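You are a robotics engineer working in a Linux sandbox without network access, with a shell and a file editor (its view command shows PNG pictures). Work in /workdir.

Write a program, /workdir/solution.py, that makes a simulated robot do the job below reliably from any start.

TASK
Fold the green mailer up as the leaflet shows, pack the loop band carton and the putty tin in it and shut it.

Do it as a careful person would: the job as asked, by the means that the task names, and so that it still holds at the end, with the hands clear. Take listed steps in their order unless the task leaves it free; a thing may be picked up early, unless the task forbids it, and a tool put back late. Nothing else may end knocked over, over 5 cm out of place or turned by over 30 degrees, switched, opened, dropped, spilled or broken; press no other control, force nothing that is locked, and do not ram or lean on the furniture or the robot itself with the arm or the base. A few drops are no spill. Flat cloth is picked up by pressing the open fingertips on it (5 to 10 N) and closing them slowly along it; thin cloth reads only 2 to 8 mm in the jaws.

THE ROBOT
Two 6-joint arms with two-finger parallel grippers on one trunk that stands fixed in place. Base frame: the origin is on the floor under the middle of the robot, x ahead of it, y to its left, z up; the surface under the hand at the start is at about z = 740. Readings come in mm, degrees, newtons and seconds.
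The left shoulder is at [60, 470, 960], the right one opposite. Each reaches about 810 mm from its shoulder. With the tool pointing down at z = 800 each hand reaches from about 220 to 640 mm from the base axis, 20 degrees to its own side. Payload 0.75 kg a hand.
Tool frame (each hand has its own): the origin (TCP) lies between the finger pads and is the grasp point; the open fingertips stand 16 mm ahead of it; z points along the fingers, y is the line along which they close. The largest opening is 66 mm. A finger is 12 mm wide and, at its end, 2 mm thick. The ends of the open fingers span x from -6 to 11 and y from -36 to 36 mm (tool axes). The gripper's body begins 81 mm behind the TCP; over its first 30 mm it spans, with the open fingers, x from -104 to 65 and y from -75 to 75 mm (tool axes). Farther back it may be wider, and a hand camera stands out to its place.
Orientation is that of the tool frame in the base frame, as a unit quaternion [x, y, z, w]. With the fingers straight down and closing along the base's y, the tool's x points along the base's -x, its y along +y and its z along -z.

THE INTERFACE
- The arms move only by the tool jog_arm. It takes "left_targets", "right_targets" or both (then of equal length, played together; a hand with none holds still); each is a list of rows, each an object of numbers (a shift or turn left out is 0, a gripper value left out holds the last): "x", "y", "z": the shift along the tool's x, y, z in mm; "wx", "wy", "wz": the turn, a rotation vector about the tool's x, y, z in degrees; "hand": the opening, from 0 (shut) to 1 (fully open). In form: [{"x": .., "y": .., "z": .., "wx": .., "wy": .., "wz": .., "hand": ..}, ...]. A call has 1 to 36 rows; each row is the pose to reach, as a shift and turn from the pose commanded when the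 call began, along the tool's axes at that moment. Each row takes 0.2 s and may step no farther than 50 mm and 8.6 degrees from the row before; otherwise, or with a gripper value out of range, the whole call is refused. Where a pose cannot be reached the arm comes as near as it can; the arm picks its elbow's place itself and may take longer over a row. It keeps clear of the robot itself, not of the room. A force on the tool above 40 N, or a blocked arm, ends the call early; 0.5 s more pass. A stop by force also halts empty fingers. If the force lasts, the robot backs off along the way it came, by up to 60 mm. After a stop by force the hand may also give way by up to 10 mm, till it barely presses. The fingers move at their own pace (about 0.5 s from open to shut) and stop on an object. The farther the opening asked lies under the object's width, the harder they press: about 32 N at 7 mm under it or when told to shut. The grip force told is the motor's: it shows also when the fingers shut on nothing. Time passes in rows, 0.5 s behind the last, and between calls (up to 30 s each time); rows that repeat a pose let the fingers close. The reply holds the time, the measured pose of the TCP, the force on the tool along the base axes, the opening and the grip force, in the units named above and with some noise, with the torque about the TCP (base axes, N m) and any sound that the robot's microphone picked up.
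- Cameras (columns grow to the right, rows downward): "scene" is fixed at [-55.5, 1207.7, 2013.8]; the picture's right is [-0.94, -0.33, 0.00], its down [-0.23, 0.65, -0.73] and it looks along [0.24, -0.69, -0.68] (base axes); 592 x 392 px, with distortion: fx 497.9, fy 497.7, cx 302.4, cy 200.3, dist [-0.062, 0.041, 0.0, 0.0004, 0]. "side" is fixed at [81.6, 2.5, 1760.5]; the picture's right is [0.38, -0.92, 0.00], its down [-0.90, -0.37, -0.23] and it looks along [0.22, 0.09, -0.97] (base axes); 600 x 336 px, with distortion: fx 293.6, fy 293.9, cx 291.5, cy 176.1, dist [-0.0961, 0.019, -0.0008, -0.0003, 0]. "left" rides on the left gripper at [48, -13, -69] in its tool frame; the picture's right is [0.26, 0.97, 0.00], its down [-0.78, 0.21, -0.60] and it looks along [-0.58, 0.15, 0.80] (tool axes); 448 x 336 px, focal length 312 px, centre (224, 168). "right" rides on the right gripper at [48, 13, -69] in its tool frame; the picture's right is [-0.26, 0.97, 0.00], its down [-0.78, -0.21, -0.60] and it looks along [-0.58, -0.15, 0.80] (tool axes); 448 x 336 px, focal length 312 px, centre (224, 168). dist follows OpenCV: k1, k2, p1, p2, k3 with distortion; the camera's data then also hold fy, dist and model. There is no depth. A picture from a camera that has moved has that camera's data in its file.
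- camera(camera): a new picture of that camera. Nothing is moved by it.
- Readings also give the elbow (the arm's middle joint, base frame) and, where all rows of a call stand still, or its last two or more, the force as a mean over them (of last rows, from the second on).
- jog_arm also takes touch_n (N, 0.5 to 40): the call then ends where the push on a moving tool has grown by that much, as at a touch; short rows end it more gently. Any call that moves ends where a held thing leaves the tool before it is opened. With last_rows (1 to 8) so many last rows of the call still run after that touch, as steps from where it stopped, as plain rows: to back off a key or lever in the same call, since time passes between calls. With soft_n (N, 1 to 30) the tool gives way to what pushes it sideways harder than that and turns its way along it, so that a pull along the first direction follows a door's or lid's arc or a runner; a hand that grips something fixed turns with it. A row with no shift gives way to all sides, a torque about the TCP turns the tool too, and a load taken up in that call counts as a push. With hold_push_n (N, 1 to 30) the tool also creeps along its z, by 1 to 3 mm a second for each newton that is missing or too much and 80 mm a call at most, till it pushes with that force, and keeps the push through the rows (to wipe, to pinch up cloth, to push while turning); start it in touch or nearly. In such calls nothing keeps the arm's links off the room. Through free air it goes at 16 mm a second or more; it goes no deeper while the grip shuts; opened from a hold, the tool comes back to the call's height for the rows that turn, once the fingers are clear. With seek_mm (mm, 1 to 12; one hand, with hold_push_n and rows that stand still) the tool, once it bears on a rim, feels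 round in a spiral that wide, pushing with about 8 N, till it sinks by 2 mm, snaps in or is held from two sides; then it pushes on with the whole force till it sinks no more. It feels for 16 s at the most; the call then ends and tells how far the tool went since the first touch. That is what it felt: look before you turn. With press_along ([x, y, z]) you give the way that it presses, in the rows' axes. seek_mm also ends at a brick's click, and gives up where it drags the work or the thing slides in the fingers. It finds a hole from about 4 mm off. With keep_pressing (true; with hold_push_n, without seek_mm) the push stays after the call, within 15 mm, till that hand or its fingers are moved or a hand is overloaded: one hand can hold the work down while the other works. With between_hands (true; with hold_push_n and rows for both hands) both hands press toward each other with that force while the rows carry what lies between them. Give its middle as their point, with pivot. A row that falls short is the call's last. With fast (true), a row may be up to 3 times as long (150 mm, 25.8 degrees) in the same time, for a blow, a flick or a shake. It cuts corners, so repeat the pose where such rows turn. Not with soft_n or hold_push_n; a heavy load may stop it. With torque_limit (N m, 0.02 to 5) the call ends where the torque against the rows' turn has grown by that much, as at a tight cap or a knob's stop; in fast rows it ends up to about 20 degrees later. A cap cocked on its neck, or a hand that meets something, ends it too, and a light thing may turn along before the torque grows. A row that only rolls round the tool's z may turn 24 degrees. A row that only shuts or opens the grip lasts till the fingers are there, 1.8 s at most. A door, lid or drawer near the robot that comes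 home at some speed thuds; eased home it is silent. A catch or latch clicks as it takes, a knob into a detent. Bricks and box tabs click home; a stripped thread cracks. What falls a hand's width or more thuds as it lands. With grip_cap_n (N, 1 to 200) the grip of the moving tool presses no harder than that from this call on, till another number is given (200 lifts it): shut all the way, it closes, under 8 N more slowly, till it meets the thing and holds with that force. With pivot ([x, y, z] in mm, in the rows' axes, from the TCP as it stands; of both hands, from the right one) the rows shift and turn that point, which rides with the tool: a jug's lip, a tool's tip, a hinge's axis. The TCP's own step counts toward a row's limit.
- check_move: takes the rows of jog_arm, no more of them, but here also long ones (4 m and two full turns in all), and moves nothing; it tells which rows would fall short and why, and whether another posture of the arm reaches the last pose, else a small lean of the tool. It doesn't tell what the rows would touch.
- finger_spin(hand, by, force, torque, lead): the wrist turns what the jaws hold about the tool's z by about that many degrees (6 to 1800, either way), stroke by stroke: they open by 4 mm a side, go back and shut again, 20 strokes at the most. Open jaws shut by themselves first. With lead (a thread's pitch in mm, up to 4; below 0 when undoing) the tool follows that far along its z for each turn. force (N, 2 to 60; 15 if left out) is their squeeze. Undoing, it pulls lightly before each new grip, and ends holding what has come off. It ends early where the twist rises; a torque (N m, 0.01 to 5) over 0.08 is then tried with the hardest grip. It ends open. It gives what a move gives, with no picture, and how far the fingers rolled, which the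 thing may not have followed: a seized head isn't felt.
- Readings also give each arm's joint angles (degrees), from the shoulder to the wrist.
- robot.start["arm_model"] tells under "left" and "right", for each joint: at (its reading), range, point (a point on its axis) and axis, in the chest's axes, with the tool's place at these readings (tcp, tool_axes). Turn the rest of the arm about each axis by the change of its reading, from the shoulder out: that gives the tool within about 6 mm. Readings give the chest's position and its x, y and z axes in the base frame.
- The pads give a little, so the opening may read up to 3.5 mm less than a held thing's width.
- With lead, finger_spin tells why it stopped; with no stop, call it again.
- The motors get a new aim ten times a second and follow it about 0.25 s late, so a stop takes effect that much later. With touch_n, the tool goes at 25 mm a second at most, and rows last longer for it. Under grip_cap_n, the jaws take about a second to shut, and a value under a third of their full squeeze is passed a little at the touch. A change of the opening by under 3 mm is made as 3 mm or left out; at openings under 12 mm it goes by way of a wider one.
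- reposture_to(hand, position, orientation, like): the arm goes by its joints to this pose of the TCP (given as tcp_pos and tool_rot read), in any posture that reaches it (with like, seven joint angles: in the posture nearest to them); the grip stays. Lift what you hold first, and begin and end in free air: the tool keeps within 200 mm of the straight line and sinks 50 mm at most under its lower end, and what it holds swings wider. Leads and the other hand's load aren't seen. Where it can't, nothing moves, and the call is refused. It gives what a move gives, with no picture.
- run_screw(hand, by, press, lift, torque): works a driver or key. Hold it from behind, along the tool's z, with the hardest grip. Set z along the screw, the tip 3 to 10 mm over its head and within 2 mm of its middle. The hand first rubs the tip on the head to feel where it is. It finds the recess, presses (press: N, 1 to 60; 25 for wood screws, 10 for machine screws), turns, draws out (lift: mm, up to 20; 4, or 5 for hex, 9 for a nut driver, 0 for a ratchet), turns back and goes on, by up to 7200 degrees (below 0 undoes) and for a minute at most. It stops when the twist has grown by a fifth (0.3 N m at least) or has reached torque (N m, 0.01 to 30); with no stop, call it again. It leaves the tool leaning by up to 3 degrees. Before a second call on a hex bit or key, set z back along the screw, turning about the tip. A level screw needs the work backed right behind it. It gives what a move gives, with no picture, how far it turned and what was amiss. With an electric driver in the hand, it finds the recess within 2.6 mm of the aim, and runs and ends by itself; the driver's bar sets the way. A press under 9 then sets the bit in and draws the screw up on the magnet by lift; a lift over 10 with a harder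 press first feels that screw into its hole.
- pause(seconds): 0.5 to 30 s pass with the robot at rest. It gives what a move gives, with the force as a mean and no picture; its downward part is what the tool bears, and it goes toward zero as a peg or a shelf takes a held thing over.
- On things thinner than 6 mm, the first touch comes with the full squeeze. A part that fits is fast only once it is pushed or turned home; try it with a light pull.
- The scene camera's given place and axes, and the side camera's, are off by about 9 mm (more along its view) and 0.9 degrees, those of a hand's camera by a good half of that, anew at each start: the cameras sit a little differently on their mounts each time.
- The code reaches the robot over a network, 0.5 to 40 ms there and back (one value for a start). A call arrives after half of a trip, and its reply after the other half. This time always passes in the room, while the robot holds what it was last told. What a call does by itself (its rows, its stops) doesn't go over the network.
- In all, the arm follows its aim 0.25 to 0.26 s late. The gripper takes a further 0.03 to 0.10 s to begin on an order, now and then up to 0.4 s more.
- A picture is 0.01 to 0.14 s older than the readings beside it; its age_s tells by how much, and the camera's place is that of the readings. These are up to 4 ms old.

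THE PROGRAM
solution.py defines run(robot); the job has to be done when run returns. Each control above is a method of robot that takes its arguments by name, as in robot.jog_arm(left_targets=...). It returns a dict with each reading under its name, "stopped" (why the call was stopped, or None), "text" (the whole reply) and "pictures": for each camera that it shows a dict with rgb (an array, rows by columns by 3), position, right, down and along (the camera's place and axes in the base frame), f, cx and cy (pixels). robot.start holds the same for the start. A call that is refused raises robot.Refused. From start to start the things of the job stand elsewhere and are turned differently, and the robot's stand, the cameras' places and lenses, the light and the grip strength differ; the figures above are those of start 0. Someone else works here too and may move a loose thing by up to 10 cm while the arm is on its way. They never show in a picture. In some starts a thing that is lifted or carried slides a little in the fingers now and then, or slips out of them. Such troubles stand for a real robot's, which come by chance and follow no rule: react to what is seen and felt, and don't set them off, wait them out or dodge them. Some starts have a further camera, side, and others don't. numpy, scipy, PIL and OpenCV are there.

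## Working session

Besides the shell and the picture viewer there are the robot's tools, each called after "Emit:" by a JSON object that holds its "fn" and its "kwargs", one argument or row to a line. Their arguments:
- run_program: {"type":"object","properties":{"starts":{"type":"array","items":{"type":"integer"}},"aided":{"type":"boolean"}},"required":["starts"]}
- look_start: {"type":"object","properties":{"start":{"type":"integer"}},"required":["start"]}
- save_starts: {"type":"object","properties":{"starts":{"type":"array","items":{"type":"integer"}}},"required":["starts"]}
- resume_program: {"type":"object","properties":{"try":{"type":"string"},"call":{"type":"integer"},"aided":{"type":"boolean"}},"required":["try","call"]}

Start 0 reads:
t: 0.0
left_tcp_pos: [369.8, 194.0, 991.1]
left_tool_rot: [0.003, 1.0, 0.005, -0.005]
left_ft_force: [0.1, 0.5, 0.4]
left_wrist_torque: [-0.04, 0.04, -0.03]
left_gripper_width: 65.9
left_finger_force: 0.0
left_joint angles: [41.7, 12.2, 0.0, 87.4, -0.1, 81.3, 41.4]
left_elbow: [150.9, 388.9, 1240.9]
right_tcp_pos: [348.2, -50.7, 1022.6]
right_tool_rot: [-0.002, 1.0, -0.007, -0.006]
right_ft_force: [0.1, -0.7, -1.1]
right_wrist_torque: [0.02, 0.01, 0.02]
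right_gripper_width: 65.9
right_finger_force: 0.1
right_joint angles: [55.4, 33.7, 0.0, 47.5, 0.1, 99.8, 55.2]
right_elbow: [182.1, -292.0, 1176.0]
chest position: [0.1, 0.0, 959.9]
chest axes: [[1.0, -0.0004, 0.0], [0.0004, 1.0, 0.0], [0.0, 0.0, 1.0]]
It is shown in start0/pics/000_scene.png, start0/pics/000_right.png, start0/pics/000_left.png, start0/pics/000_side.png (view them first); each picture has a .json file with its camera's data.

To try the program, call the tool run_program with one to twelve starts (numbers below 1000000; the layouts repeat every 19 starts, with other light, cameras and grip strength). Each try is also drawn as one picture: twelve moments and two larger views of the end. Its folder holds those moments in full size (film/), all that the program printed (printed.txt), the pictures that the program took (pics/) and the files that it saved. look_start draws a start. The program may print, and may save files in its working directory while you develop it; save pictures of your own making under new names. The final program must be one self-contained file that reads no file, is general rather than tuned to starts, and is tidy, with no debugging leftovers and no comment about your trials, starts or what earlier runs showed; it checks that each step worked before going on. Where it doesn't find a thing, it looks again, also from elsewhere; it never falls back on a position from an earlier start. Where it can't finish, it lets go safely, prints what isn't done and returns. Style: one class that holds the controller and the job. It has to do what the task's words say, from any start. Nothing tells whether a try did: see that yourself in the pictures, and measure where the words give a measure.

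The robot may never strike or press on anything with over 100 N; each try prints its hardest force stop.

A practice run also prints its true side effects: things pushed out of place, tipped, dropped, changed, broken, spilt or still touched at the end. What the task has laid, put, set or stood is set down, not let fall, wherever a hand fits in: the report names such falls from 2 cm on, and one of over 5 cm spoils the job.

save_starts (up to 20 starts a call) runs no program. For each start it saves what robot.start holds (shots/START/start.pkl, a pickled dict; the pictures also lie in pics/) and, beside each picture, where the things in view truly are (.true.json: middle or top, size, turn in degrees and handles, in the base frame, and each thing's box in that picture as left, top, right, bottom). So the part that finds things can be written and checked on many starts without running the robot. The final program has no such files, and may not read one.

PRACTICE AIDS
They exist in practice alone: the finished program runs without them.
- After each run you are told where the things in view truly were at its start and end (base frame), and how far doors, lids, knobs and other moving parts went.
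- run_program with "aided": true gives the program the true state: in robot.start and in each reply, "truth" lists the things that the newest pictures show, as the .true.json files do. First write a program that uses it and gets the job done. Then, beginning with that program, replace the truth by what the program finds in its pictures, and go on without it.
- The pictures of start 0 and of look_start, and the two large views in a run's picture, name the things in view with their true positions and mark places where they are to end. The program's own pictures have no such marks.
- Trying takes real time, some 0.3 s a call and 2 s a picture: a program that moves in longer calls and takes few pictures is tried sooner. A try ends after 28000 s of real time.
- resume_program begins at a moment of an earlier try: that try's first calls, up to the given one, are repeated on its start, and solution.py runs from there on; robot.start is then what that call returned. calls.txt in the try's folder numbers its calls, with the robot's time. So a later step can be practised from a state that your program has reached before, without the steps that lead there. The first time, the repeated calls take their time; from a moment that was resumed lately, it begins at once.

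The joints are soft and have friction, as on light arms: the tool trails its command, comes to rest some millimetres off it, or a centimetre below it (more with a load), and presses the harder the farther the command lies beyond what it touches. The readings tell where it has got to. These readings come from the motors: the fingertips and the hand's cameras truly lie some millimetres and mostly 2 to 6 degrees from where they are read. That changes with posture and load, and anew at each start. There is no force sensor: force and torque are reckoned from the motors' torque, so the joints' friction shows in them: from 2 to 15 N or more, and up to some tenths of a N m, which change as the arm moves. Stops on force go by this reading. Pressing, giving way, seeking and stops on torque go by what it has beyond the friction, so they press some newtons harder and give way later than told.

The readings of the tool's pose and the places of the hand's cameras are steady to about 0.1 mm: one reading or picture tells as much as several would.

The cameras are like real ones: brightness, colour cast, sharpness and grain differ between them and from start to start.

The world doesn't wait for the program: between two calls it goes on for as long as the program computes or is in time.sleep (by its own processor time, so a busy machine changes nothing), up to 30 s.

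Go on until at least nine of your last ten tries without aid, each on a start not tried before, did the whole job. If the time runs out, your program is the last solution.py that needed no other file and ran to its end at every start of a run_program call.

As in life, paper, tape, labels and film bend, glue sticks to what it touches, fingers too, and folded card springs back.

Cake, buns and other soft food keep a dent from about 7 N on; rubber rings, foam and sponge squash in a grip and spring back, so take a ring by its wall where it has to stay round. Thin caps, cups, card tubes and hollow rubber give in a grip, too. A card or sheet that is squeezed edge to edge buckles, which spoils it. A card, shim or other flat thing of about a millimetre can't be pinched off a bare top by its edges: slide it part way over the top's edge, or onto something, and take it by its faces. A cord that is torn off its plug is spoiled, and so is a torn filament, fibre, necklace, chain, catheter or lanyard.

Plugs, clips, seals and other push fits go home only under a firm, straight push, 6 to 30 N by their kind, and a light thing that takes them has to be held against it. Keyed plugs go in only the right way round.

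```bash
cd /workdir && ls -laR . | head -50 && cat start0/pics/*.json && nproc && free -g && python3 -c "import cv2, scipy, numpy; print(cv2.__version__, scipy.__version__, numpy.__version__)"; python3 --version; pip list 2>/dev/null
```

```text
.:
total 16
drwxr-xr-x  4 agent agent 4096 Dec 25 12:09 .
drwxr-xr-x 22 root  root  4096 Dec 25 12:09 ..
drwxr-xr-x  2 agent agent 4096 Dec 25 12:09 pics
drwxr-xr-x  3 agent agent 4096 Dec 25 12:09 start0

./pics:
total 8
drwxr-xr-x 2 agent agent 4096 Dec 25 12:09 .
drwxr-xr-x 4 agent agent 4096 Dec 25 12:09 ..

./start0:
total 12
drwxr-xr-x 3 agent agent 4096 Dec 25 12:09 .
drwxr-xr-x 4 agent agent 4096 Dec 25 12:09 ..
drwxr-xr-x 2 agent agent 4096 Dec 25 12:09 pics

./start0/pics:
total 1060
drwxr-xr-x 2 agent agent   4096 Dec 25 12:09 .
drwxr-xr-x 3 agent agent   4096 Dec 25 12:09 ..
-rw-r--r-- 1 agent agent    195 Jan  1  1970 000_left.json
-rw-r--r-- 1 agent agent 215436 Jan  1  1970 000_left.png
-rw-r--r-- 1 agent agent    195 Jan  1  1970 000_right.json
-rw-r--r-- 1 agent agent 209521 Jan  1  1970 000_right.png
-rw-r--r-- 1 agent agent    271 Jan  1  1970 000_scene.json
-rw-r--r-- 1 agent agent 323555 Jan  1  1970 000_scene.png
-rw-r--r-- 1 agent agent    272 Jan  1  1970 000_side.json
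-rw-r--r-- 1 agent agent 303106 Jan  1  1970 000_side.png
{"position": [323.3, 181.1, 1060.1], "right": [-0.2512, 0.9679, 0.0133], "down": [0.7831, 0.1951, 0.5904], "along": [0.5688, 0.1587, -0.807], "f": 312.2, "cx": 224.0, "cy": 168.0, "age_s": 0.033}{"position": [301.7, -36.2, 1092.6], "right": [0.2523, 0.9676, -0.0156], "down": [0.7841, -0.195, 0.5891], "along": [0.567, -0.1608, -0.8079], "f": 312.2, "cx": 224.0, "cy": 168.0, "age_s": 0.02}{"position": [-55.5, 1207.7, 2013.8], "right": [-0.9434, -0.3317, 0.0], "down": [-0.2271, 0.6459, -0.7289], "along": [0.2418, -0.6876, -0.6846], "f": 497.9, "cx": 302.4, "cy": 200.3, "fy": 497.7, "dist": [-0.062, 0.041, 0.0, 0.0004, 0], "model": "radial", "age_s": 0.023}{"position": [81.6, 2.5, 1760.5], "right": [0.3821, -0.9241, 0.0], "down": [-0.8984, -0.3715, -0.2344], "along": [0.2166, 0.0896, -0.9721], "f": 293.6, "cx": 291.5, "cy": 176.1, "fy": 293.9, "dist": [-0.0961, 0.019, -0.0008, -0.0003, 0], "model": "radial", "age_s": 0.033}2
               total        used        free      shared  buff/cache   available
Mem:               3           0           3           0           0           3
Swap:              0           0           0
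4.12.0 1.16.1 2.3.5
Python 3.13.15
```

View /workdir/start0/pics/000_scene.png

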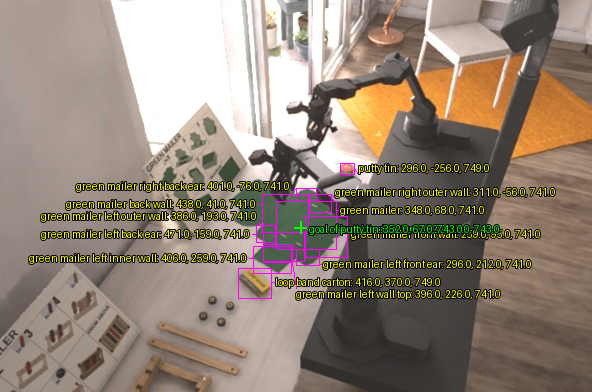

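View /workdir/start0/pics/000_right.png

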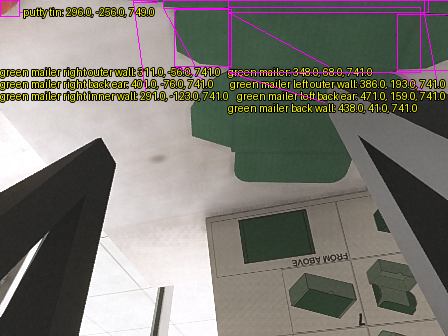

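View /workdir/start0/pics/000_left.png

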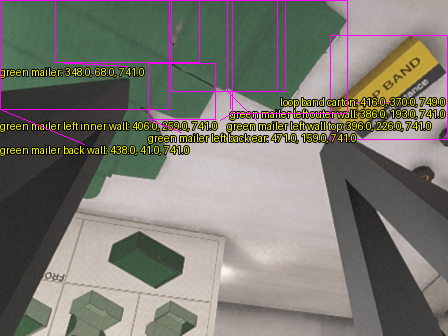

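View /workdir/start0/pics/000_side.png

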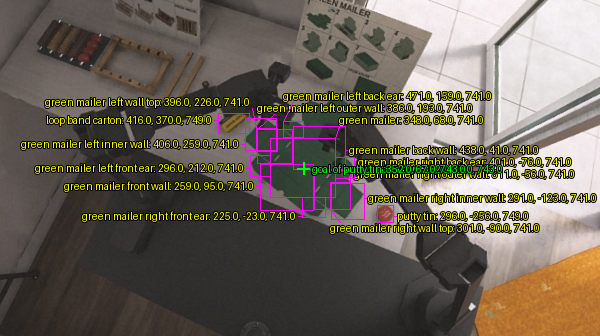

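Emit:
{"fn": "save_starts", "kwargs": {
  "starts": [0,1,2,3,4,5,6,7,8,9,10,11,12,13,14,15,16,17,18]
}}

```text
shots/0: start.pkl, pics/000_scene.true.json, pics/000_right.true.json, pics/000_left.true.json, pics/000_side.true.json
shots/1: start.pkl, pics/000_scene.true.json, pics/000_right.true.json, pics/000_left.true.json, pics/000_side.true.json
shots/2: start.pkl, pics/000_scene.true.json, pics/000_right.true.json, pics/000_left.true.json, pics/000_side.true.json
shots/3: start.pkl, pics/000_scene.true.json, pics/000_right.true.json, pics/000_left.true.json, pics/000_side.true.json
shots/4: start.pkl, pics/000_scene.true.json, pics/000_right.true.json, pics/000_left.true.json, pics/000_side.true.json
shots/5: start.pkl, pics/000_scene.true.json, pics/000_right.true.json, pics/000_left.true.json, pics/000_side.true.json
shots/6: start.pkl, pics/000_scene.true.json, pics/000_right.true.json, pics/000_left.true.json, pics/000_side.true.json
shots/7: start.pkl, pics/000_scene.true.json, pics/000_right.true.json, pics/000_left.true.json, pics/000_side.true.json
shots/8: start.pkl, pics/000_scene.true.json, pics/000_right.true.json, pics/000_left.true.json, pics/000_side.true.json
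shots/9: start.pkl, pics/000_scene.true.json, pics/000_right.true.json, pics/000_left.true.json, pics/000_side.true.json
shots/10: start.pkl, pics/000_scene.true.json, pics/000_right.true.json, pics/000_left.true.json, pics/000_side.true.json
shots/11: start.pkl, pics/000_scene.true.json, pics/000_right.true.json, pics/000_left.true.json, pics/000_side.true.json
shots/12: start.pkl, pics/000_scene.true.json, pics/000_right.true.json, pics/000_left.true.json, pics/000_side.true.json
shots/13: start.pkl, pics/000_scene.true.json, pics/000_right.true.json, pics/000_left.true.json, pics/000_side.true.json
shots/14: start.pkl, pics/000_scene.true.json, pics/000_right.true.json, pics/000_left.true.json, pics/000_side.true.json
shots/15: start.pkl, pics/000_scene.true.json, pics/000_right.true.json, pics/000_left.true.json, pics/000_side.true.json
shots/16: start.pkl, pics/000_scene.true.json, pics/000_right.true.json, pics/000_left.true.json, pics/000_side.true.json
shots/17: start.pkl, pics/000_scene.true.json, pics/000_right.true.json, pics/000_left.true.json, pics/000_side.true.json
shots/18: start.pkl, pics/000_scene.true.json, pics/000_right.true.json, pics/000_left.true.json, pics/000_side.true.json
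```

```bash
cd /workdir && ls -R shots/0 && for f in shots/0/pics/*.true.json; do echo $f; cat $f; echo; done | head -c 9000; python3 -c "
import pickle
d=pickle.load(open('shots/0/start.pkl','rb'))
for k,v in d.items():
    if k=='pictures':
        for c,p in v.items(): print(c,{a:(b if a!='rgb' else b.shape) for a,b in p.items()})
    else: print(k, ':', v)
"
```

```text
shots/0:
pics
start.pkl

shots/0/pics:
000_left.json
000_left.png
000_left.true.json
000_right.json
000_right.png
000_right.true.json
000_scene.json
000_scene.png
000_scene.true.json
000_side.json
000_side.png
000_side.true.json
shots/0/pics/000_left.true.json
{"time_s": 0.0, "things": [{"name": "green mailer", "centre": [348.0, 68.0, 741.0], "size": [196.0, 123.0, 3.0], "yaw": -107.0, "tilt": 0, "foot_top_z": [740.0, 743.0], "box": [55, 0, 199, 62]}, {"name": "loop band carton", "centre": [416.0, 370.0, 749.0], "size": [100.0, 50.0, 19.0], "yaw": 153.0, "tilt": 0, "foot_top_z": [740.0, 759.0], "box": [330, 35, 447, 139]}, {"name": "green mailer inside", "top": [352.0, 67.0, 743.0], "size": [152.0, 96.0], "yaw": -107.0}, {"name": "putty tin", "centre": [296.0, -256.0, 749.0], "size": [56.0, 56.0, 19.0], "yaw": 154.0, "tilt": 0, "foot_top_z": [740.0, 759.0]}, {"name": "green mailer left outer wall", "centre": [386.0, 193.0, 741.0], "moves": "turns", "axis": [0.96, -0.29, 0.0], "pivot": [377.0, 162.0, 741.0], "now": 0.0, "shut_open": [90.0, 0.0], "box": [171, 0, 277, 91]}, {"name": "green mailer left wall top", "centre": [396.0, 226.0, 741.0], "moves": "turns", "axis": [0.96, -0.29, 0.0], "pivot": [395.0, 223.0, 741.0], "now": 0.0, "shut_open": [90.0, 0.0], "box": [227, 0, 285, 91]}, {"name": "green mailer left front ear", "centre": [296.0, 212.0, 741.0], "handles": [[306.0, 232.0, 741.0]], "moves": "turns",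 "axis": [0.96, -0.29, 0.0], "pivot": [286.0, 186.0, 741.0], "now": -0.0, "shut_open": [90.0, 0.0]}, {"name": "green mailer left inner wall", "centre": [406.0, 259.0, 741.0], "handles": [[412.0, 281.0, 741.0]], "moves": "turns", "axis": [0.96, -0.29, 0.0], "pivot": [397.0, 229.0, 741.0], "now": 0.0, "shut_open": [90.0, 0.0], "box": [232, 0, 347, 113]}, {"name": "green mailer left back ear", "centre": [471.0, 159.0, 741.0], "handles": [[474.0, 181.0, 741.0]], "moves": "turns", "axis": [0.96, -0.29, 0.0], "pivot": [465.0, 132.0, 741.0], "now": 0.0, "shut_open": [90.0, 0.0], "box": [148, 63, 215, 119]}, {"name": "green mailer right outer wall", "centre": [311.0, -56.0, 741.0], "moves": "turns", "axis": [-0.96, 0.29, 0.0], "pivot": [320.0, -26.0, 741.0], "now": 0.0, "shut_open": [90.0, 0.0]}, {"name": "green mailer right back ear", "centre": [401.0, -76.0, 741.0], "handles": [[391.0, -95.0, 741.0]], "moves": "turns", "axis": [-0.96, 0.29, 0.0], "pivot": [411.0, -50.0, 741.0], "now": 0.0, "shut_open": [90.0, 0.0]}, {"name": "green mailer right wall top", "centre": [301.0, -90.0, 741.0], "moves": "turns", "axis": [-0.96, 0.29, 0.0], "pivot": [302.0, -86.0, 741.0], "now": 0.0, "shut_open": [90.0, 0.0]}, {"name": "green mailer front wall", "centre": [259.0, 95.0, 741.0], "moves": "turns", "axis": [0.29, 0.96, 0.0], "pivot": [289.0, 86.0, 741.0], "now": 0.0, "shut_open": [90.0, 0.0]}, {"name": "green mailer right inner wall", "centre": [291.0, -123.0, 741.0], "handles": [[284.0, -145.0, 741.0]], "moves": "turns", "axis": [-0.96, 0.29, 0.0], "pivot": [300.0, -93.0, 741.0], "now": 0.0, "shut_open": [90.0, 0.0]}, {"name": "green mailer back wall", "centre": [438.0, 41.0, 741.0], "moves": "turns", "axis": [-0.29, -0.96, 0.0], "pivot": [407.0, 50.0, 741.0], "now": -0.0, "shut_open": [90.0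, 0.0], "box": [0, 0, 169, 109]}, {"name": "green mailer right front ear", "centre": [225.0, -23.0, 741.0], "handles": [[223.0, -45.0, 741.0]], "moves": "turns", "axis": [-0.96, 0.29, 0.0], "pivot": [231.0, 4.0, 741.0], "now": -0.0, "shut_open": [90.0, 0.0]}]}
shots/0/pics/000_right.true.json
{"time_s": 0.0, "things": [{"name": "green mailer", "centre": [348.0, 68.0, 741.0], "size": [196.0, 123.0, 3.0], "yaw": -107.0, "tilt": 0, "foot_top_z": [740.0, 743.0], "box": [228, 0, 428, 12]}, {"name": "loop band carton", "centre": [416.0, 370.0, 749.0], "size": [100.0, 50.0, 19.0], "yaw": 153.0, "tilt": 0, "foot_top_z": [740.0, 759.0]}, {"name": "green mailer inside", "top": [352.0, 67.0, 743.0], "size": [152.0, 96.0], "yaw": -107.0}, {"name": "putty tin", "centre": [296.0, -256.0, 749.0], "size": [56.0, 56.0, 19.0], "yaw": 154.0, "tilt": 0, "foot_top_z": [740.0, 759.0], "box": [0, 0, 19, 16]}, {"name": "green mailer left outer wall", "centre": [386.0, 193.0, 741.0], "moves": "turns", "axis": [0.96, -0.29, 0.0], "pivot": [377.0, 162.0, 741.0], "now": 0.0, "shut_open": [90.0, 0.0], "box": [424, 0, 448, 14]}, {"name": "green mailer left wall top", "centre": [396.0, 226.0, 741.0], "moves": "turns", "axis": [0.96, -0.29, 0.0], "pivot": [395.0, 223.0, 741.0], "now": 0.0, "shut_open": [90.0, 0.0]}, {"name": "green mailer left front ear", "centre": [296.0, 212.0, 741.0], "handles": [[306.0, 232.0, 741.0]], "moves": "turns", "axis": [0.96, -0.29, 0.0], "pivot": [286.0, 186.0, 741.0], "now": -0.0, "shut_open": [90.0, 0.0]}, {"name": "green mailer left inner wall", "centre": [406.0, 259.0, 741.0], "handles": [[412.0, 281.0, 741.0]], "moves": "turns", "axis": [0.96, -0.29, 0.0], "pivot": [397.0, 229.0, 741.0], "now": 0.0, "shut_open": [90.0, 0.0]}, {"name": "green mailer left back ear", "centre":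 [471.0, 159.0, 741.0], "handles": [[474.0, 181.0, 741.0]], "moves": "turns", "axis": [0.96, -0.29, 0.0], "pivot": [465.0, 132.0, 741.0], "now": 0.0, "shut_open": [90.0, 0.0], "box": [397, 14, 448, 70]}, {"name": "green mailer right outer wall", "centre": [311.0, -56.0, 741.0], "moves": "turns", "axis": [-0.96, 0.29, 0.0], "pivot": [320.0, -26.0, 741.0], "now": 0.0, "shut_open": [90.0, 0.0], "box": [163, 0, 228, 8]}, {"name": "green mailer right back ear", "centre": [401.0, -76.0, 741.0], "handles": [[391.0, -95.0, 741.0]], "moves": "turns", "axis": [-0.96, 0.29, 0.0], "pivot": [411.0, -50.0, 741.0], "now": 0.0, "shut_open": [90.0, 0.0], "box": [174, 9, 231, 66]}, {"name": "green mailer right wall top", "centre": [301.0, -90.0, 741.0], "moves": "turns", "axis": [-0.96, 0.29, 0.0], "pivot": [302.0, -86.0, 741.0], "now": 0.0, "shut_open": [90.0, 0.0]}, {"name": "green mailer front wall", "centre": [259.0, 95.0, 741.0], "moves": "turns", "axis": [0.29, 0.96, 0.0], "pivot": [289.0, 86.0, 741.0], "now": 0.0, "shut_open": [90.0, 0.0]}, {"name": "green mailer right inner wall", "centre": [291.0, -123.0, 741.0], "handles": [[284.0, -145.0, 741.0]], "moves": "turns", "axis": [-0.96, 0.29, 0.0], "pivot": [300.0, -93.0, 741.0], "now": 0.0, "shut_open": [90.0, 0.0], "box": [133, 0, 157, 2]}, {"name": "green mailer back wall", "centre": [438.0, 41.0, 741.0], "moves": "turns", "axis": [-0.29, -0.96, 0.0], "pivot": [407.0, 50.0, 741.0], "now": -0.0, "shut_open": [90.0, 0.0], "box": [228, 7, 420, 72]}, {"name": "green mailer right front ear", "centre": [225.0, -23.0, 741.0], "handles": [[223.0, -45.0, 741.0]], "moves": "turns", "axis": [-0.96, 0.29, 0.0], "pivot": [231.0, 4.0, 741.0], "now": -0.0, "shut_open": [90.0, 0.0]}]}
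shots/0/pics/000_scene.true.json
{"time_s": 0.0, "things": [{"name": "green mailer", "centre": [348.0, 68.0, 741.0], "size": [196.0, 123.0, 3.0], "yaw": -107.0, "tilt": 0, "foot_top_z": [740.0, 743.0], "box": [276, 201, 336, 249]}, {"name": "loop band carton", "centre": [416.0, 370.0, 749.0], "size": [100.0, 50.0, 19.0], "yaw": 153.0, "tilt": 0, "foot_top_z": [740.0, 759.0], "box": [238, 268, 271, 298]}, {"name": "green mailer inside", "top": [352.0, 67.0, 743.0], "size": [152.0, 96.0], "yaw": -107.0}, {"name": "putty tin", "centre": [296.0, -256.0, 749.0], "size": [56.0, 56.0, 19.0], "yaw": 154.0, "tilt": 0, "foot_top_z": [740.0, 759.0], "box": [340, 163, 354, 174]}, {"name": "green mailer left outer wall", "centre": [386.0, 193.0, 741.0], "moves": "turns", "axis": [0.96, -0.29, 0.0], "pivot": [377.0, 162.0, 741.0], "now": 0.0, "shut_open": [90.0, 0.0], "box": [263, 232, 304, 261]}, {"name": "green mailer left wall top", "centre": [396.0, 226.0, 741.0], "moves": "turns", "axis": [0.96, -0.29, 0.0], "pivot": [395.0, 223.0, 741.0], "now": 0.0, "shut_open": [90.0, 0.0], "box": [263, 244, 292, 262]}, {"name": "green mailer left front ear", "centre": [296.0, 212.0, 741.0], "handles": [[306.0, 232.0, 741.0]], "moves": "turns", "axis": [0.96, -0.29, 0.0], "pivot": [286.0, 186.0, 741.0], "now": -0.0, "shut_open": [90.0, 0.0], "box": [296, 249, 319, 265]}, {"name": "green mailer left inner wall", "centre": [406.0, 259.0, 741.0], "handles": [[412.0, 281.0, 741.0]], "moves": "turns", "axis": [0.96, -0.29, 0.0], "pivot": [397.0, 229.0, 741.0], "now": 0.0, "shut_open": [90.0, 0.0], "box": [253, 246, 291, 273]}, {"name": "green mailer left back ear", "centre": [471.0, 159.0, 741.0], "handles": [[474.0, 181.0, 741.0]], "moves": "turns", "axis": [0.96, -0.29, 0.0], "pivot": [465.0, 132.0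, 741.0], "now": 0.0, "shut_open": [90.0, 0.0], "box": [256, 225, 275, 242]}, {"name": "green mailer right outer wall", "centre": [311.0, -56.0, 741.0], "moves": "turns", "axis": [-0.96, 0.29, 0.0], "pivot": [320.0, -26.0, 741.0], "now": 0.0, "shut_open": [90.0, 0.0], "box": [309, 194, 331, 212]}, {"name": "green mailer right back ear", "centre": [401.0, -76.0, 741.0], "handles": [[391.0, -95.0, 741.0]], "moves": "turns", "axis": [-0.96, 0.29, 0.0], "pivot": [411.0, -50.0, 741.0], "now": 0.0, "shut_open": [90.0, 0.0], "box": [296, 188, 316, 201]}, {"name": "green mailer right wall top", "centre": [301.0, -90.0, 741.0], "moves": "turns", stopped : None
text : t: 0.0
left_tcp_pos: [369.8, 194.0, 991.1]
left_tool_rot: [0.003, 1.0, 0.005, -0.005]
left_ft_force: [0.1, 0.5, 0.4]
left_wrist_torque: [-0.04, 0.04, -0.03]
left_gripper_width: 65.9
left_finger_force: 0.0
left_joint angles: [41.7, 12.2, 0.0, 87.4, -0.1, 81.3, 41.4]
left_elbow: [150.9, 388.9, 1240.9]
right_tcp_pos: [348.2, -50.7, 1022.6]
right_tool_rot: [-0.002, 1.0, -0.007, -0.006]
right_ft_force: [0.1, -0.7, -1.1]
right_wrist_torque: [0.02, 0.01, 0.02]
right_gripper_width: 65.9
right_finger_force: 0.1
right_joint angles: [55.4, 33.7, 0.0, 47.5, 0.1, 99.8, 55.2]
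right_elbow: [182.1, -292.0, 1176.0]
chest position: [0.1, 0.0, 959.9]
chest axes: [[1.0, -0.0004, 0.0], [0.0004, 1.0, 0.0], [0.0, 0.0, 1.0]]
t : 0.0
left_tcp_pos : [369.8, 194.0, 991.1]
left_tool_rot : [0.003, 1.0, 0.005, -0.005]
left_ft_force : [0.1, 0.5, 0.4]
left_wrist_torque : [-0.04, 0.04, -0.03]
left_gripper_width : 65.9
left_finger_force : 0.0
left_joint angles : [41.7, 12.2, 0.0, 87.4, -0.1, 81.3, 41.4]
left_elbow : [150.9, 388.9, 1240.9]
right_tcp_pos : [348.2, -50.7, 1022.6]
right_tool_rot : [-0.002, 1.0, -0.007, -0.006]
right_ft_force : [0.1, -0.7, -1.1]
right_wrist_torque : [0.02, 0.01, 0.02]
right_gripper_width : 65.9
right_finger_force : 0.1
right_joint angles : [55.4, 33.7, 0.0, 47.5, 0.1, 99.8, 55.2]
right_elbow : [182.1, -292.0, 1176.0]
chest position : [0.1, 0.0, 959.9]
chest axes : [[1.0, -0.0004, 0.0], [0.0004, 1.0, 0.0], [0.0, 0.0, 1.0]]
scene {'position': array([ -55.5, 1207.7, 2013.8]), 'right': array([-0.9434, -0.3317,  0.    ]), 'down': array([-0.2271,  0.6459, -0.7289]), 'along': array([ 0.2418, -0.6876, -0.6846]), 'f': 497.9, 'cx': 302.4, 'cy': 200.3, 'fy': 497.7, 'dist': array([-0.062 ,  0.041 ,  0.    ,  0.0004,  0.    ]), 'model': 'radial', 'age_s': 0.023, 'rgb': (392, 592, 3)}
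right {'position': array([ 301.7,  -36.2, 1092.6]), 'right': array([ 0.2523,  0.9676, -0.0156]), 'down': array([ 0.7841, -0.195 ,  0.5891]), 'along': array([ 0.567 , -0.1608, -0.8079]), 'f': 312.2, 'cx': 224.0, 'cy': 168.0, 'age_s': 0.02, 'rgb': (336, 448, 3)}
left {'position': array([ 323.3,  181.1, 1060.1]), 'right': array([-0.2512,  0.9679,  0.0133]), 'down': array([0.7831, 0.1951, 0.5904]), 'along': array([ 0.5688,  0.1587, -0.807 ]), 'f': 312.2, 'cx': 224.0, 'cy': 168.0, 'age_s': 0.033, 'rgb': (336, 448, 3)}
side {'position': array([  81.6,    2.5, 1760.5]), 'right': array([ 0.3821, -0.9241,  0.    ]), 'down': array([-0.8984, -0.3715, -0.2344]), 'along': array([ 0.2166,  0.0896, -0.9721]), 'f': 293.6, 'cx': 291.5, 'cy': 176.1, 'fy': 293.9, 'dist': array([-0.0961,  0.019 , -0.0008, -0.0003,  0.    ]), 'model': 'radial', 'age_s': 0.033, 'rgb': (336, 600, 3)}
arm_model : {'left': {'at': [41.73, 12.22, 0.0, 87.37, -0.05, 81.25, 41.45], 'range': [[-175.0, 175.0], [-104.0, 70.0], [0.0, 0.0], [2.0, 178.0], [-175.0, 175.0], [-105.0, 126.0], [-175.0, 175.0]], 'point': [[60.0, 470.0, -48.0], [60.0, 470.0, 0.0], [60.0, 470.0, 0.0], [150.8, 389.0, 280.6], [298.0, 257.7, 247.3], [371.6, 192.1, 230.6], [370.5, 193.2, 125.9]], 'axis': [[0.0, 0.0, -1.0], [0.6656, 0.7463, 0.0], [0.0, 0.0, 0.0], [0.6656, 0.7463, 0.0], [-0.7359, 0.6563, 0.1666], [0.6657, 0.7462, 0.0009], [0.0104, -0.0105, 0.9999]], 'slides': [False, False, False, False, False, False, False], 'tcp': [369.6, 194.2, 30.9], 'tool_axes': [[-0.9999, 0.0041, 0.0096], [0.0042, 0.9999, 0.0104], [-0.0096, 0.0105, -0.9999]]}, 'right': {'at': [55.45, 33.72, 0.0, 47.5, 0.15, 99.83, 55.18], 'range': [[-175.0, 175.0], [-104.0, 70.0], [0.0, 0.0], [2.0, 178.0], [-175.0, 175.0], [-105.0, 126.0], [-175.0, 175.0]], 'point': [[60.0, -470.0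, -48.0], [60.0, -470.0, 0.0], [60.0, -470.0, 0.0], [182.5, -292.0, 216.5], [294.7, -129.3, 247.0], [350.7, -47.9, 262.3], [349.4, -49.3, 157.6]], 'axis': [[0.0, 0.0, 1.0], [-0.8236, 0.5672, 0.0], [0.0, 0.0, 0.0], [-0.8236, 0.5672, 0.0], [0.5605, 0.8139, 0.1527], [-0.8238, 0.5669, 0.0025], [-0.0124, -0.0137, -0.9998]], 'slides': [False, False, False, False, False, False, False], 'tcp': [348.3, -50.6, 62.6], 'tool_axes': [[-0.9999, -0.0042, 0.0117], [-0.0044, 0.9999, -0.0136], [-0.0117, -0.0137, -0.9998]]}}
```

```bash
cd /workdir && python3 -c "
import json,pickle
for s in range(19):
    t=json.load(open(f'shots/{s}/pics/000_scene.true.json'))['things']
    d=pickle.load(open(f'shots/{s}/start.pkl','rb'))
    print(s, list(d['pictures']), len(t))
    for x in t:
        if 'size' in x: print('    ',x['name'],x.get('centre',x.get('top')),x['size'],x['yaw'])
    print('    ',d['left_tcp_pos'],d['right_tcp_pos'],d['pictures']['scene']['position'],d['pictures']['scene']['f'],d['pictures']['scene']['rgb'].shape,d['pictures']['side']['position'],d['pictures']['side']['rgb'].shape,d['pictures']['side']['f'], d['chest position'])
"
python3 -c "
import json
for x in json.load(open('/workdir/shots/0/pics/000_scene.true.json'))['things']: print(x)"
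```

```text
0 ['scene', 'right', 'left', 'side'] 16
     green mailer [348.0, 68.0, 741.0] [196.0, 123.0, 3.0] -107.0
     loop band carton [416.0, 370.0, 749.0] [100.0, 50.0, 19.0] 153.0
     green mailer inside [352.0, 67.0, 743.0] [152.0, 96.0] -107.0
     putty tin [296.0, -256.0, 749.0] [56.0, 56.0, 19.0] 154.0
     [369.8, 194.0, 991.1] [348.2, -50.7, 1022.6] [ -55.5 1207.7 2013.8] 497.9 (392, 592, 3) [  81.6    2.5 1760.5] (336, 600, 3) 293.6 [0.1, 0.0, 959.9]
1 ['scene', 'right', 'left', 'side'] 16
     green mailer [303.0, 65.0, 741.0] [196.0, 123.0, 3.0] -102.0
     loop band carton [302.0, 439.0, 749.0] [100.0, 50.0, 19.0] 100.0
     green mailer inside [307.0, 64.0, 743.0] [152.0, 96.0] -102.0
     putty tin [421.0, -266.0, 749.0] [56.0, 56.0, 19.0] 132.0
     thumb nut [400.0, 425.0, 747.0] [26.0, 26.0, 15.0] -180.0
     thumb nut [460.0, 425.0, 747.0] [26.0, 26.0, 15.0] -180.0
     [376.3, 232.5, 990.6] [286.9, -27.8, 1043.9] [ -13.1  797.1 1341.5] 454.0 (392, 592, 3) [ 384.8  -48.6 2150.4] (336, 600, 3) 403.0 [-0.2, 0.1, 959.9]
2 ['scene', 'right', 'left', 'side'] 16
     green mailer [350.0, 25.0, 741.0] [196.0, 123.0, 3.0] -124.0
     loop band carton [395.0, 333.0, 749.0] [100.0, 50.0, 19.0] 117.0
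     green mailer inside [353.0, 22.0, 743.0] [152.0, 96.0] -124.0
     putty tin [337.0, -236.0, 749.0] [56.0, 56.0, 19.0] -42.0
     [377.8, 175.0, 975.1] [337.8, -99.4, 1020.1] [ 181.8 -668.8 1334.6] 475.1 (392, 592, 3) [ 158.1   -5.9 1745.7] (336, 600, 3) 284.8 [0.1, -0.1, 960.1]
3 ['scene', 'right', 'left', 'side'] 16
     green mailer [319.0, 31.0, 741.0] [196.0, 123.0, 3.0] -70.0
     loop band carton [475.0, 318.0, 749.0] [100.0, 50.0, 19.0] -75.0
     green mailer inside [323.0, 32.0, 743.0] [152.0, 96.0] -70.0
     putty tin [238.0, -265.0, 749.0] [56.0, 56.0, 19.0] -142.0
     [321.4, 146.4, 1014.1] [280.2, -65.9, 945.0] [ 723.6 -330.  1605.1] 396.8 (392, 592, 3) [ 217.1   12.6 1793. ] (336, 600, 3) 304.9 [0.0, 0.0, 960.1]
4 ['scene', 'right', 'left', 'side'] 16
     green mailer [273.0, 41.0, 741.0] [196.0, 123.0, 3.0] -88.0
     loop band carton [268.0, 416.0, 749.0] [100.0, 50.0, 19.0] 51.0
     green mailer inside [277.0, 41.0, 743.0] [152.0, 96.0] -88.0
     putty tin [453.0, -277.0, 749.0] [56.0, 56.0, 19.0] -178.0
     [338.3, 245.7, 1068.1] [334.4, -111.7, 1042.5] [ 122.9  747.7 1488.5] 411.1 (392, 592, 3) [ 121.  -138.2 1764.7] (336, 600, 3) 349.1 [-0.1, 0.0, 959.9]
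5 ['scene', 'right', 'left', 'side'] 16
     green mailer [325.0, 42.0, 741.0] [196.0, 123.0, 3.0] -124.0
     loop band carton [378.0, 310.0, 749.0] [100.0, 50.0, 19.0] 173.0
     green mailer inside [328.0, 40.0, 743.0] [152.0, 96.0] -124.0
     putty tin [369.0, -231.0, 749.0] [56.0, 56.0, 19.0] 46.0
     [365.3, 201.7, 1018.9] [282.8, -56.5, 1067.3] [  60.3  855.6 1693.1] 497.9 (392, 592, 3) [ 206.3    7.4 1721.2] (336, 600, 3) 302.0 [-0.2, -0.0, 960.0]
6 ['scene', 'right', 'left', 'side'] 16
     green mailer [314.0, 20.0, 741.0] [196.0, 123.0, 3.0] -114.0
     loop band carton [304.0, 412.0, 749.0] [100.0, 50.0, 19.0] 12.0
     green mailer inside [317.0, 18.0, 743.0] [152.0, 96.0] -114.0
     putty tin [384.0, -285.0, 749.0] [56.0, 56.0, 19.0] -138.0
     [369.2, 194.2, 979.3] [279.6, -70.8, 1062.3] [  88.2 -667.1 1362.6] 484.3 (392, 592, 3) [1.7850e+02 1.1000e+00 1.7901e+03] (336, 600, 3) 317.8 [0.0, -0.1, 960.0]
7 ['scene', 'right', 'left', 'side'] 16
     green mailer [256.0, 30.0, 741.0] [196.0, 123.0, 3.0] -66.0
     loop band carton [318.0, 348.0, 749.0] [100.0, 50.0, 19.0] 154.0
     green mailer inside [260.0, 31.0, 743.0] [152.0, 96.0] -66.0
     putty tin [349.0, -255.0, 749.0] [56.0, 56.0, 19.0] 149.0
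     [261.3, 125.5, 1072.1] [329.0, -126.7, 982.7] [ 661.2  377.8 1595.7] 367.0 (392, 592, 3) [  14.1  -73.7 1680.3] (336, 600, 3) 316.9 [0.1, -0.1, 960.0]
8 ['scene', 'right', 'left', 'side'] 16
     green mailer [327.0, 32.0, 741.0] [196.0, 123.0, 3.0] -64.0
     loop band carton [442.0, 305.0, 749.0] [100.0, 50.0, 19.0] 152.0
     green mailer inside [330.0, 34.0, 743.0] [152.0, 96.0] -64.0
     putty tin [386.0, -280.0, 749.0] [56.0, 56.0, 19.0] 50.0
     [379.7, 171.7, 996.1] [322.8, -142.3, 1028.1] [ 823.2 -401.4 1487.8] 411.2 (392, 592, 3) [  88.   -98.7 1695.5] (336, 600, 3) 331.0 [-0.1, -0.0, 960.0]
9 ['scene', 'right', 'left', 'side'] 16
     green mailer [272.0, -114.0, 741.0] [196.0, 123.0, 3.0] -96.0
     loop band carton [332.0, 306.0, 749.0] [100.0, 50.0, 19.0] -82.0
     green mailer inside [276.0, -114.0, 743.0] [152.0, 96.0] -96.0
     putty tin [398.0, -368.0, 749.0] [56.0, 56.0, 19.0] -52.0
     [286.8, 25.1, 1046.9] [433.8, -271.7, 999.3] [ 285.8  589.1 1521.7] 337.5 (392, 592, 3) [-376.8 -817.9 2132.2] (336, 600, 3) 432.4 [-0.1, -0.2, 960.1]
10 ['scene', 'right', 'left', 'side'] 16
     green mailer [308.0, -12.0, 741.0] [196.0, 123.0, 3.0] -76.0
     loop band carton [435.0, 308.0, 749.0] [100.0, 50.0, 19.0] 94.0
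     green mailer inside [312.0, -12.0, 743.0] [152.0, 96.0] -76.0
     putty tin [603.0, -268.0, 749.0] [56.0, 56.0, 19.0] 78.0
     [313.1, 163.9, 1054.3] [319.6, -148.4, 1046.3] [ 120.3 -659.2 1367.3] 497.9 (392, 592, 3) [ 107.6  -51.1 1731.5] (336, 600, 3) 355.3 [-0.0, -0.0, 959.8]
11 ['scene', 'right', 'left', 'side'] 16
     green mailer [296.0, -4.0, 741.0] [196.0, 123.0, 3.0] -88.0
     loop band carton [330.0, 305.0, 749.0] [100.0, 50.0, 19.0] 8.0
     green mailer inside [300.0, -4.0, 743.0] [152.0, 96.0] -88.0
     putty tin [463.0, -272.0, 749.0] [56.0, 56.0, 19.0] -71.0
     [321.8, 145.7, 1008.2] [327.2, -132.4, 1036.9] [ 701.  -404.1 1580.8] 330.9 (392, 592, 3) [  96.9 -363.5 2048.3] (336, 600, 3) 432.4 [0.1, 0.1, 960.1]
12 ['scene', 'right', 'left', 'side'] 16
     green mailer [305.0, -42.0, 741.0] [196.0, 123.0, 3.0] -105.0
     loop band carton [244.0, 296.0, 749.0] [100.0, 50.0, 19.0] -20.0
     green mailer inside [309.0, -43.0, 743.0] [152.0, 96.0] -105.0
     putty tin [368.0, -322.0, 749.0] [56.0, 56.0, 19.0] -139.0
     [281.1, 66.3, 1072.3] [359.9, -211.3, 1046.4] [ 624.3  610.3 1462.9] 440.4 (392, 592, 3) [ 108.6 -104.9 1773.9] (336, 600, 3) 317.0 [-0.1, 0.0, 960.1]
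13 ['scene', 'right', 'left', 'side'] 16
     green mailer [306.0, 11.0, 741.0] [196.0, 123.0, 3.0] -74.0
     loop band carton [222.0, 337.0, 749.0] [100.0, 50.0, 19.0] -33.0
     green mailer inside [310.0, 12.0, 743.0] [152.0, 96.0] -74.0
     putty tin [533.0, -242.0, 749.0] [56.0, 56.0, 19.0] -162.0
     [307.0, 175.8, 1068.8] [342.1, -694.7, 980.1] [ 247.2  741.8 1449.4] 382.8 (392, 592, 3) [ 122.5 -151.6 1945.6] (336, 600, 3) 397.2 [-0.1, -0.1, 960.1]
14 ['scene', 'right', 'left', 'side'] 16
     green mailer [281.0, 88.0, 741.0] [196.0, 123.0, 3.0] -109.0
     loop band carton [303.0, 402.0, 749.0] [100.0, 50.0, 19.0] -133.0
     green mailer inside [285.0, 87.0, 743.0] [152.0, 96.0] -109.0
     putty tin [317.0, -344.0, 749.0] [56.0, 56.0, 19.0] 56.0
     thumb nut [460.0, 475.0, 747.0] [26.0, 26.0, 15.0] 180.0
     thumb nut [400.0, 475.0, 747.0] [26.0, 26.0, 15.0] 180.0
     thumb nut [460.0, 535.0, 747.0] [26.0, 26.0, 15.0] 180.0
     thumb nut [400.0, 535.0, 747.0] [26.0, 26.0, 15.0] 180.0
     [478.7, 362.9, 972.1] [278.9, -74.2, 1033.5] [-128.3  483.5 1563.7] 377.7 (392, 592, 3) [ 109.7 -161.7 1777.8] (336, 600, 3) 271.8 [0.1, 0.2, 960.1]
15 ['scene', 'right', 'left', 'side'] 16
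     green mailer [256.0, 21.0, 741.0] [196.0, 123.0, 3.0] -109.0
     loop band carton [217.0, 363.0, 749.0] [100.0, 50.0, 19.0] -98.0
     green mailer inside [260.0, 20.0, 743.0] [152.0, 96.0] -109.0
     putty tin [345.0, -275.0, 749.0] [56.0, 56.0, 19.0] -106.0
     [319.0, 152.8, 1061.0] [392.4, -139.8, 972.9] [ 134.9  771.9 1423.3] 437.4 (392, 592, 3) [ 146.4    7.6 1796.2] (336, 600, 3) 322.8 [0.1, -0.0, 959.9]
16 ['scene', 'right', 'left', 'side'] 16
     green mailer [311.0, -11.0, 741.0] [196.0, 123.0, 3.0] -88.0
     loop band carton [234.0, 358.0, 749.0] [100.0, 50.0, 19.0] -5.0
     green mailer inside [315.0, -11.0, 743.0] [152.0, 96.0] -88.0
     putty tin [430.0, -255.0, 749.0] [56.0, 56.0, 19.0] 87.0
     [329.5, 126.8, 1024.9] [340.0, -92.4, 982.4] [-178.1 -556.3 1898.8] 497.9 (392, 592, 3) [ -30.1  119.7 1751.4] (336, 600, 3) 322.0 [0.1, -0.1, 960.0]
17 ['scene', 'right', 'left', 'side'] 16
     green mailer [337.0, 22.0, 741.0] [196.0, 123.0, 3.0] -129.0
     loop band carton [335.0, 343.0, 749.0] [100.0, 50.0, 19.0] -140.0
     green mailer inside [341.0, 20.0, 743.0] [152.0, 96.0] -129.0
     putty tin [423.0, -277.0, 749.0] [56.0, 56.0, 19.0] -29.0
     [322.3, 143.8, 1057.8] [268.6, -105.8, 1073.5] [ 198.2  771.6 1357.4] 438.0 (392, 592, 3) [ 248.5 -131.8 1762.8] (336, 600, 3) 346.3 [0.0, -0.0, 959.9]
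18 ['scene', 'right', 'left', 'side'] 16
     green mailer [324.0, -86.0, 741.0] [196.0, 123.0, 3.0] -78.0
     loop band carton [348.0, 343.0, 749.0] [100.0, 50.0, 19.0] 99.0
     green mailer inside [327.0, -85.0, 743.0] [152.0, 96.0] -78.0
     putty tin [562.0, -261.0, 749.0] [56.0, 56.0, 19.0] -169.0
     [329.7, 125.9, 1054.1] [323.3, -140.7, 1062.0] [-357.2 -586.4 2201.1] 497.9 (392, 592, 3) [  56.7 -132.3 2069.5] (336, 600, 3) 432.4 [-0.1, 0.1, 959.9]
{'name': 'green mailer', 'centre': [348.0, 68.0, 741.0], 'size': [196.0, 123.0, 3.0], 'yaw': -107.0, 'tilt': 0, 'foot_top_z': [740.0, 743.0], 'box': [276, 201, 336, 249]}
{'name': 'loop band carton', 'centre': [416.0, 370.0, 749.0], 'size': [100.0, 50.0, 19.0], 'yaw': 153.0, 'tilt': 0, 'foot_top_z': [740.0, 759.0], 'box': [238, 268, 271, 298]}
{'name': 'green mailer inside', 'top': [352.0, 67.0, 743.0], 'size': [152.0, 96.0], 'yaw': -107.0}
{'name': 'putty tin', 'centre': [296.0, -256.0, 749.0], 'size': [56.0, 56.0, 19.0], 'yaw': 154.0, 'tilt': 0, 'foot_top_z': [740.0, 759.0], 'box': [340, 163, 354, 174]}
{'name': 'green mailer left outer wall', 'centre': [386.0, 193.0, 741.0], 'moves': 'turns', 'axis': [0.96, -0.29, 0.0], 'pivot': [377.0, 162.0, 741.0], 'now': 0.0, 'shut_open': [90.0, 0.0], 'box': [263, 232, 304, 261]}
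{'name': 'green mailer left wall top', 'centre': [396.0, 226.0, 741.0], 'moves': 'turns', 'axis': [0.96, -0.29, 0.0], 'pivot': [395.0, 223.0, 741.0], 'now': 0.0, 'shut_open': [90.0, 0.0], 'box': [263, 244, 292, 262]}
{'name': 'green mailer left front ear', 'centre': [296.0, 212.0, 741.0], 'handles': [[306.0, 232.0, 741.0]], 'moves': 'turns', 'axis': [0.96, -0.29, 0.0], 'pivot': [286.0, 186.0, 741.0], 'now': -0.0, 'shut_open': [90.0, 0.0], 'box': [296, 249, 319, 265]}
{'name': 'green mailer left inner wall', 'centre': [406.0, 259.0, 741.0], 'handles': [[412.0, 281.0, 741.0]], 'moves': 'turns', 'axis': [0.96, -0.29, 0.0], 'pivot': [397.0, 229.0, 741.0], 'now': 0.0, 'shut_open': [90.0, 0.0], 'box': [253, 246, 291, 273]}
{'name': 'green mailer left back ear', 'centre': [471.0, 159.0, 741.0], 'handles': [[474.0, 181.0, 741.0]], 'moves': 'turns', 'axis': [0.96, -0.29, 0.0], 'pivot': [465.0, 132.0, 741.0], 'now': 0.0, 'shut_open': [90.0, 0.0], 'box': [256, 225, 275, 242]}
{'name': 'green mailer right outer wall', 'centre': [311.0, -56.0, 741.0], 'moves': 'turns', 'axis': [-0.96, 0.29, 0.0], 'pivot': [320.0, -26.0, 741.0], 'now': 0.0, 'shut_open': [90.0, 0.0], 'box': [309, 194, 331, 212]}
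{'name': 'green mailer right back ear', 'centre': [401.0, -76.0, 741.0], 'handles': [[391.0, -95.0, 741.0]], 'moves': 'turns', 'axis': [-0.96, 0.29, 0.0], 'pivot': [411.0, -50.0, 741.0], 'now': 0.0, 'shut_open': [90.0, 0.0], 'box': [296, 188, 316, 201]}
{'name': 'green mailer right wall top', 'centre': [301.0, -90.0, 741.0], 'moves': 'turns', 'axis': [-0.96, 0.29, 0.0], 'pivot': [302.0, -86.0, 741.0], 'now': 0.0, 'shut_open': [90.0, 0.0]}
{'name': 'green mailer front wall', 'centre': [259.0, 95.0, 741.0], 'moves': 'turns', 'axis': [0.29, 0.96, 0.0], 'pivot': [289.0, 86.0, 741.0], 'now': 0.0, 'shut_open': [90.0, 0.0], 'box': [305, 216, 347, 257]}
{'name': 'green mailer right inner wall', 'centre': [291.0, -123.0, 741.0], 'handles': [[284.0, -145.0, 741.0]], 'moves': 'turns', 'axis': [-0.96, 0.29, 0.0], 'pivot': [300.0, -93.0, 741.0], 'now': 0.0, 'shut_open': [90.0, 0.0]}
{'name': 'green mailer back wall', 'centre': [438.0, 41.0, 741.0], 'moves': 'turns', 'axis': [-0.29, -0.96, 0.0], 'pivot': [407.0, 50.0, 741.0], 'now': -0.0, 'shut_open': [90.0, 0.0], 'box': [262, 194, 308, 232]}
{'name': 'green mailer right front ear', 'centre': [225.0, -23.0, 741.0], 'handles': [[223.0, -45.0, 741.0]], 'moves': 'turns', 'axis': [-0.96, 0.29, 0.0], 'pivot': [231.0, 4.0, 741.0], 'now': -0.0, 'shut_open': [90.0, 0.0]}
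```

```bash
cd /workdir && mkdir -p dev && python3 -c "
import pickle,cv2,numpy as np
for cam in ['scene','side']:
    ims=[]
    for s in range(19):
        d=pickle.load(open(f'shots/{s}/start.pkl','rb'))
        im=d['pictures'][cam]['rgb'][:,:,::-1]
        im=cv2.resize(im,(500,330)).copy()
        cv2.putText(im,str(s),(5,25),0,0.9,(0,0,255),2)
        ims.append(im)
    ims.append(ims[0]*0)
    cv2.imwrite(f'dev/all_{cam}.png',np.vstack([np.hstack(ims[i:i+4]) for i in range(0,20,4)]))
"
```

```text
(no output)
```

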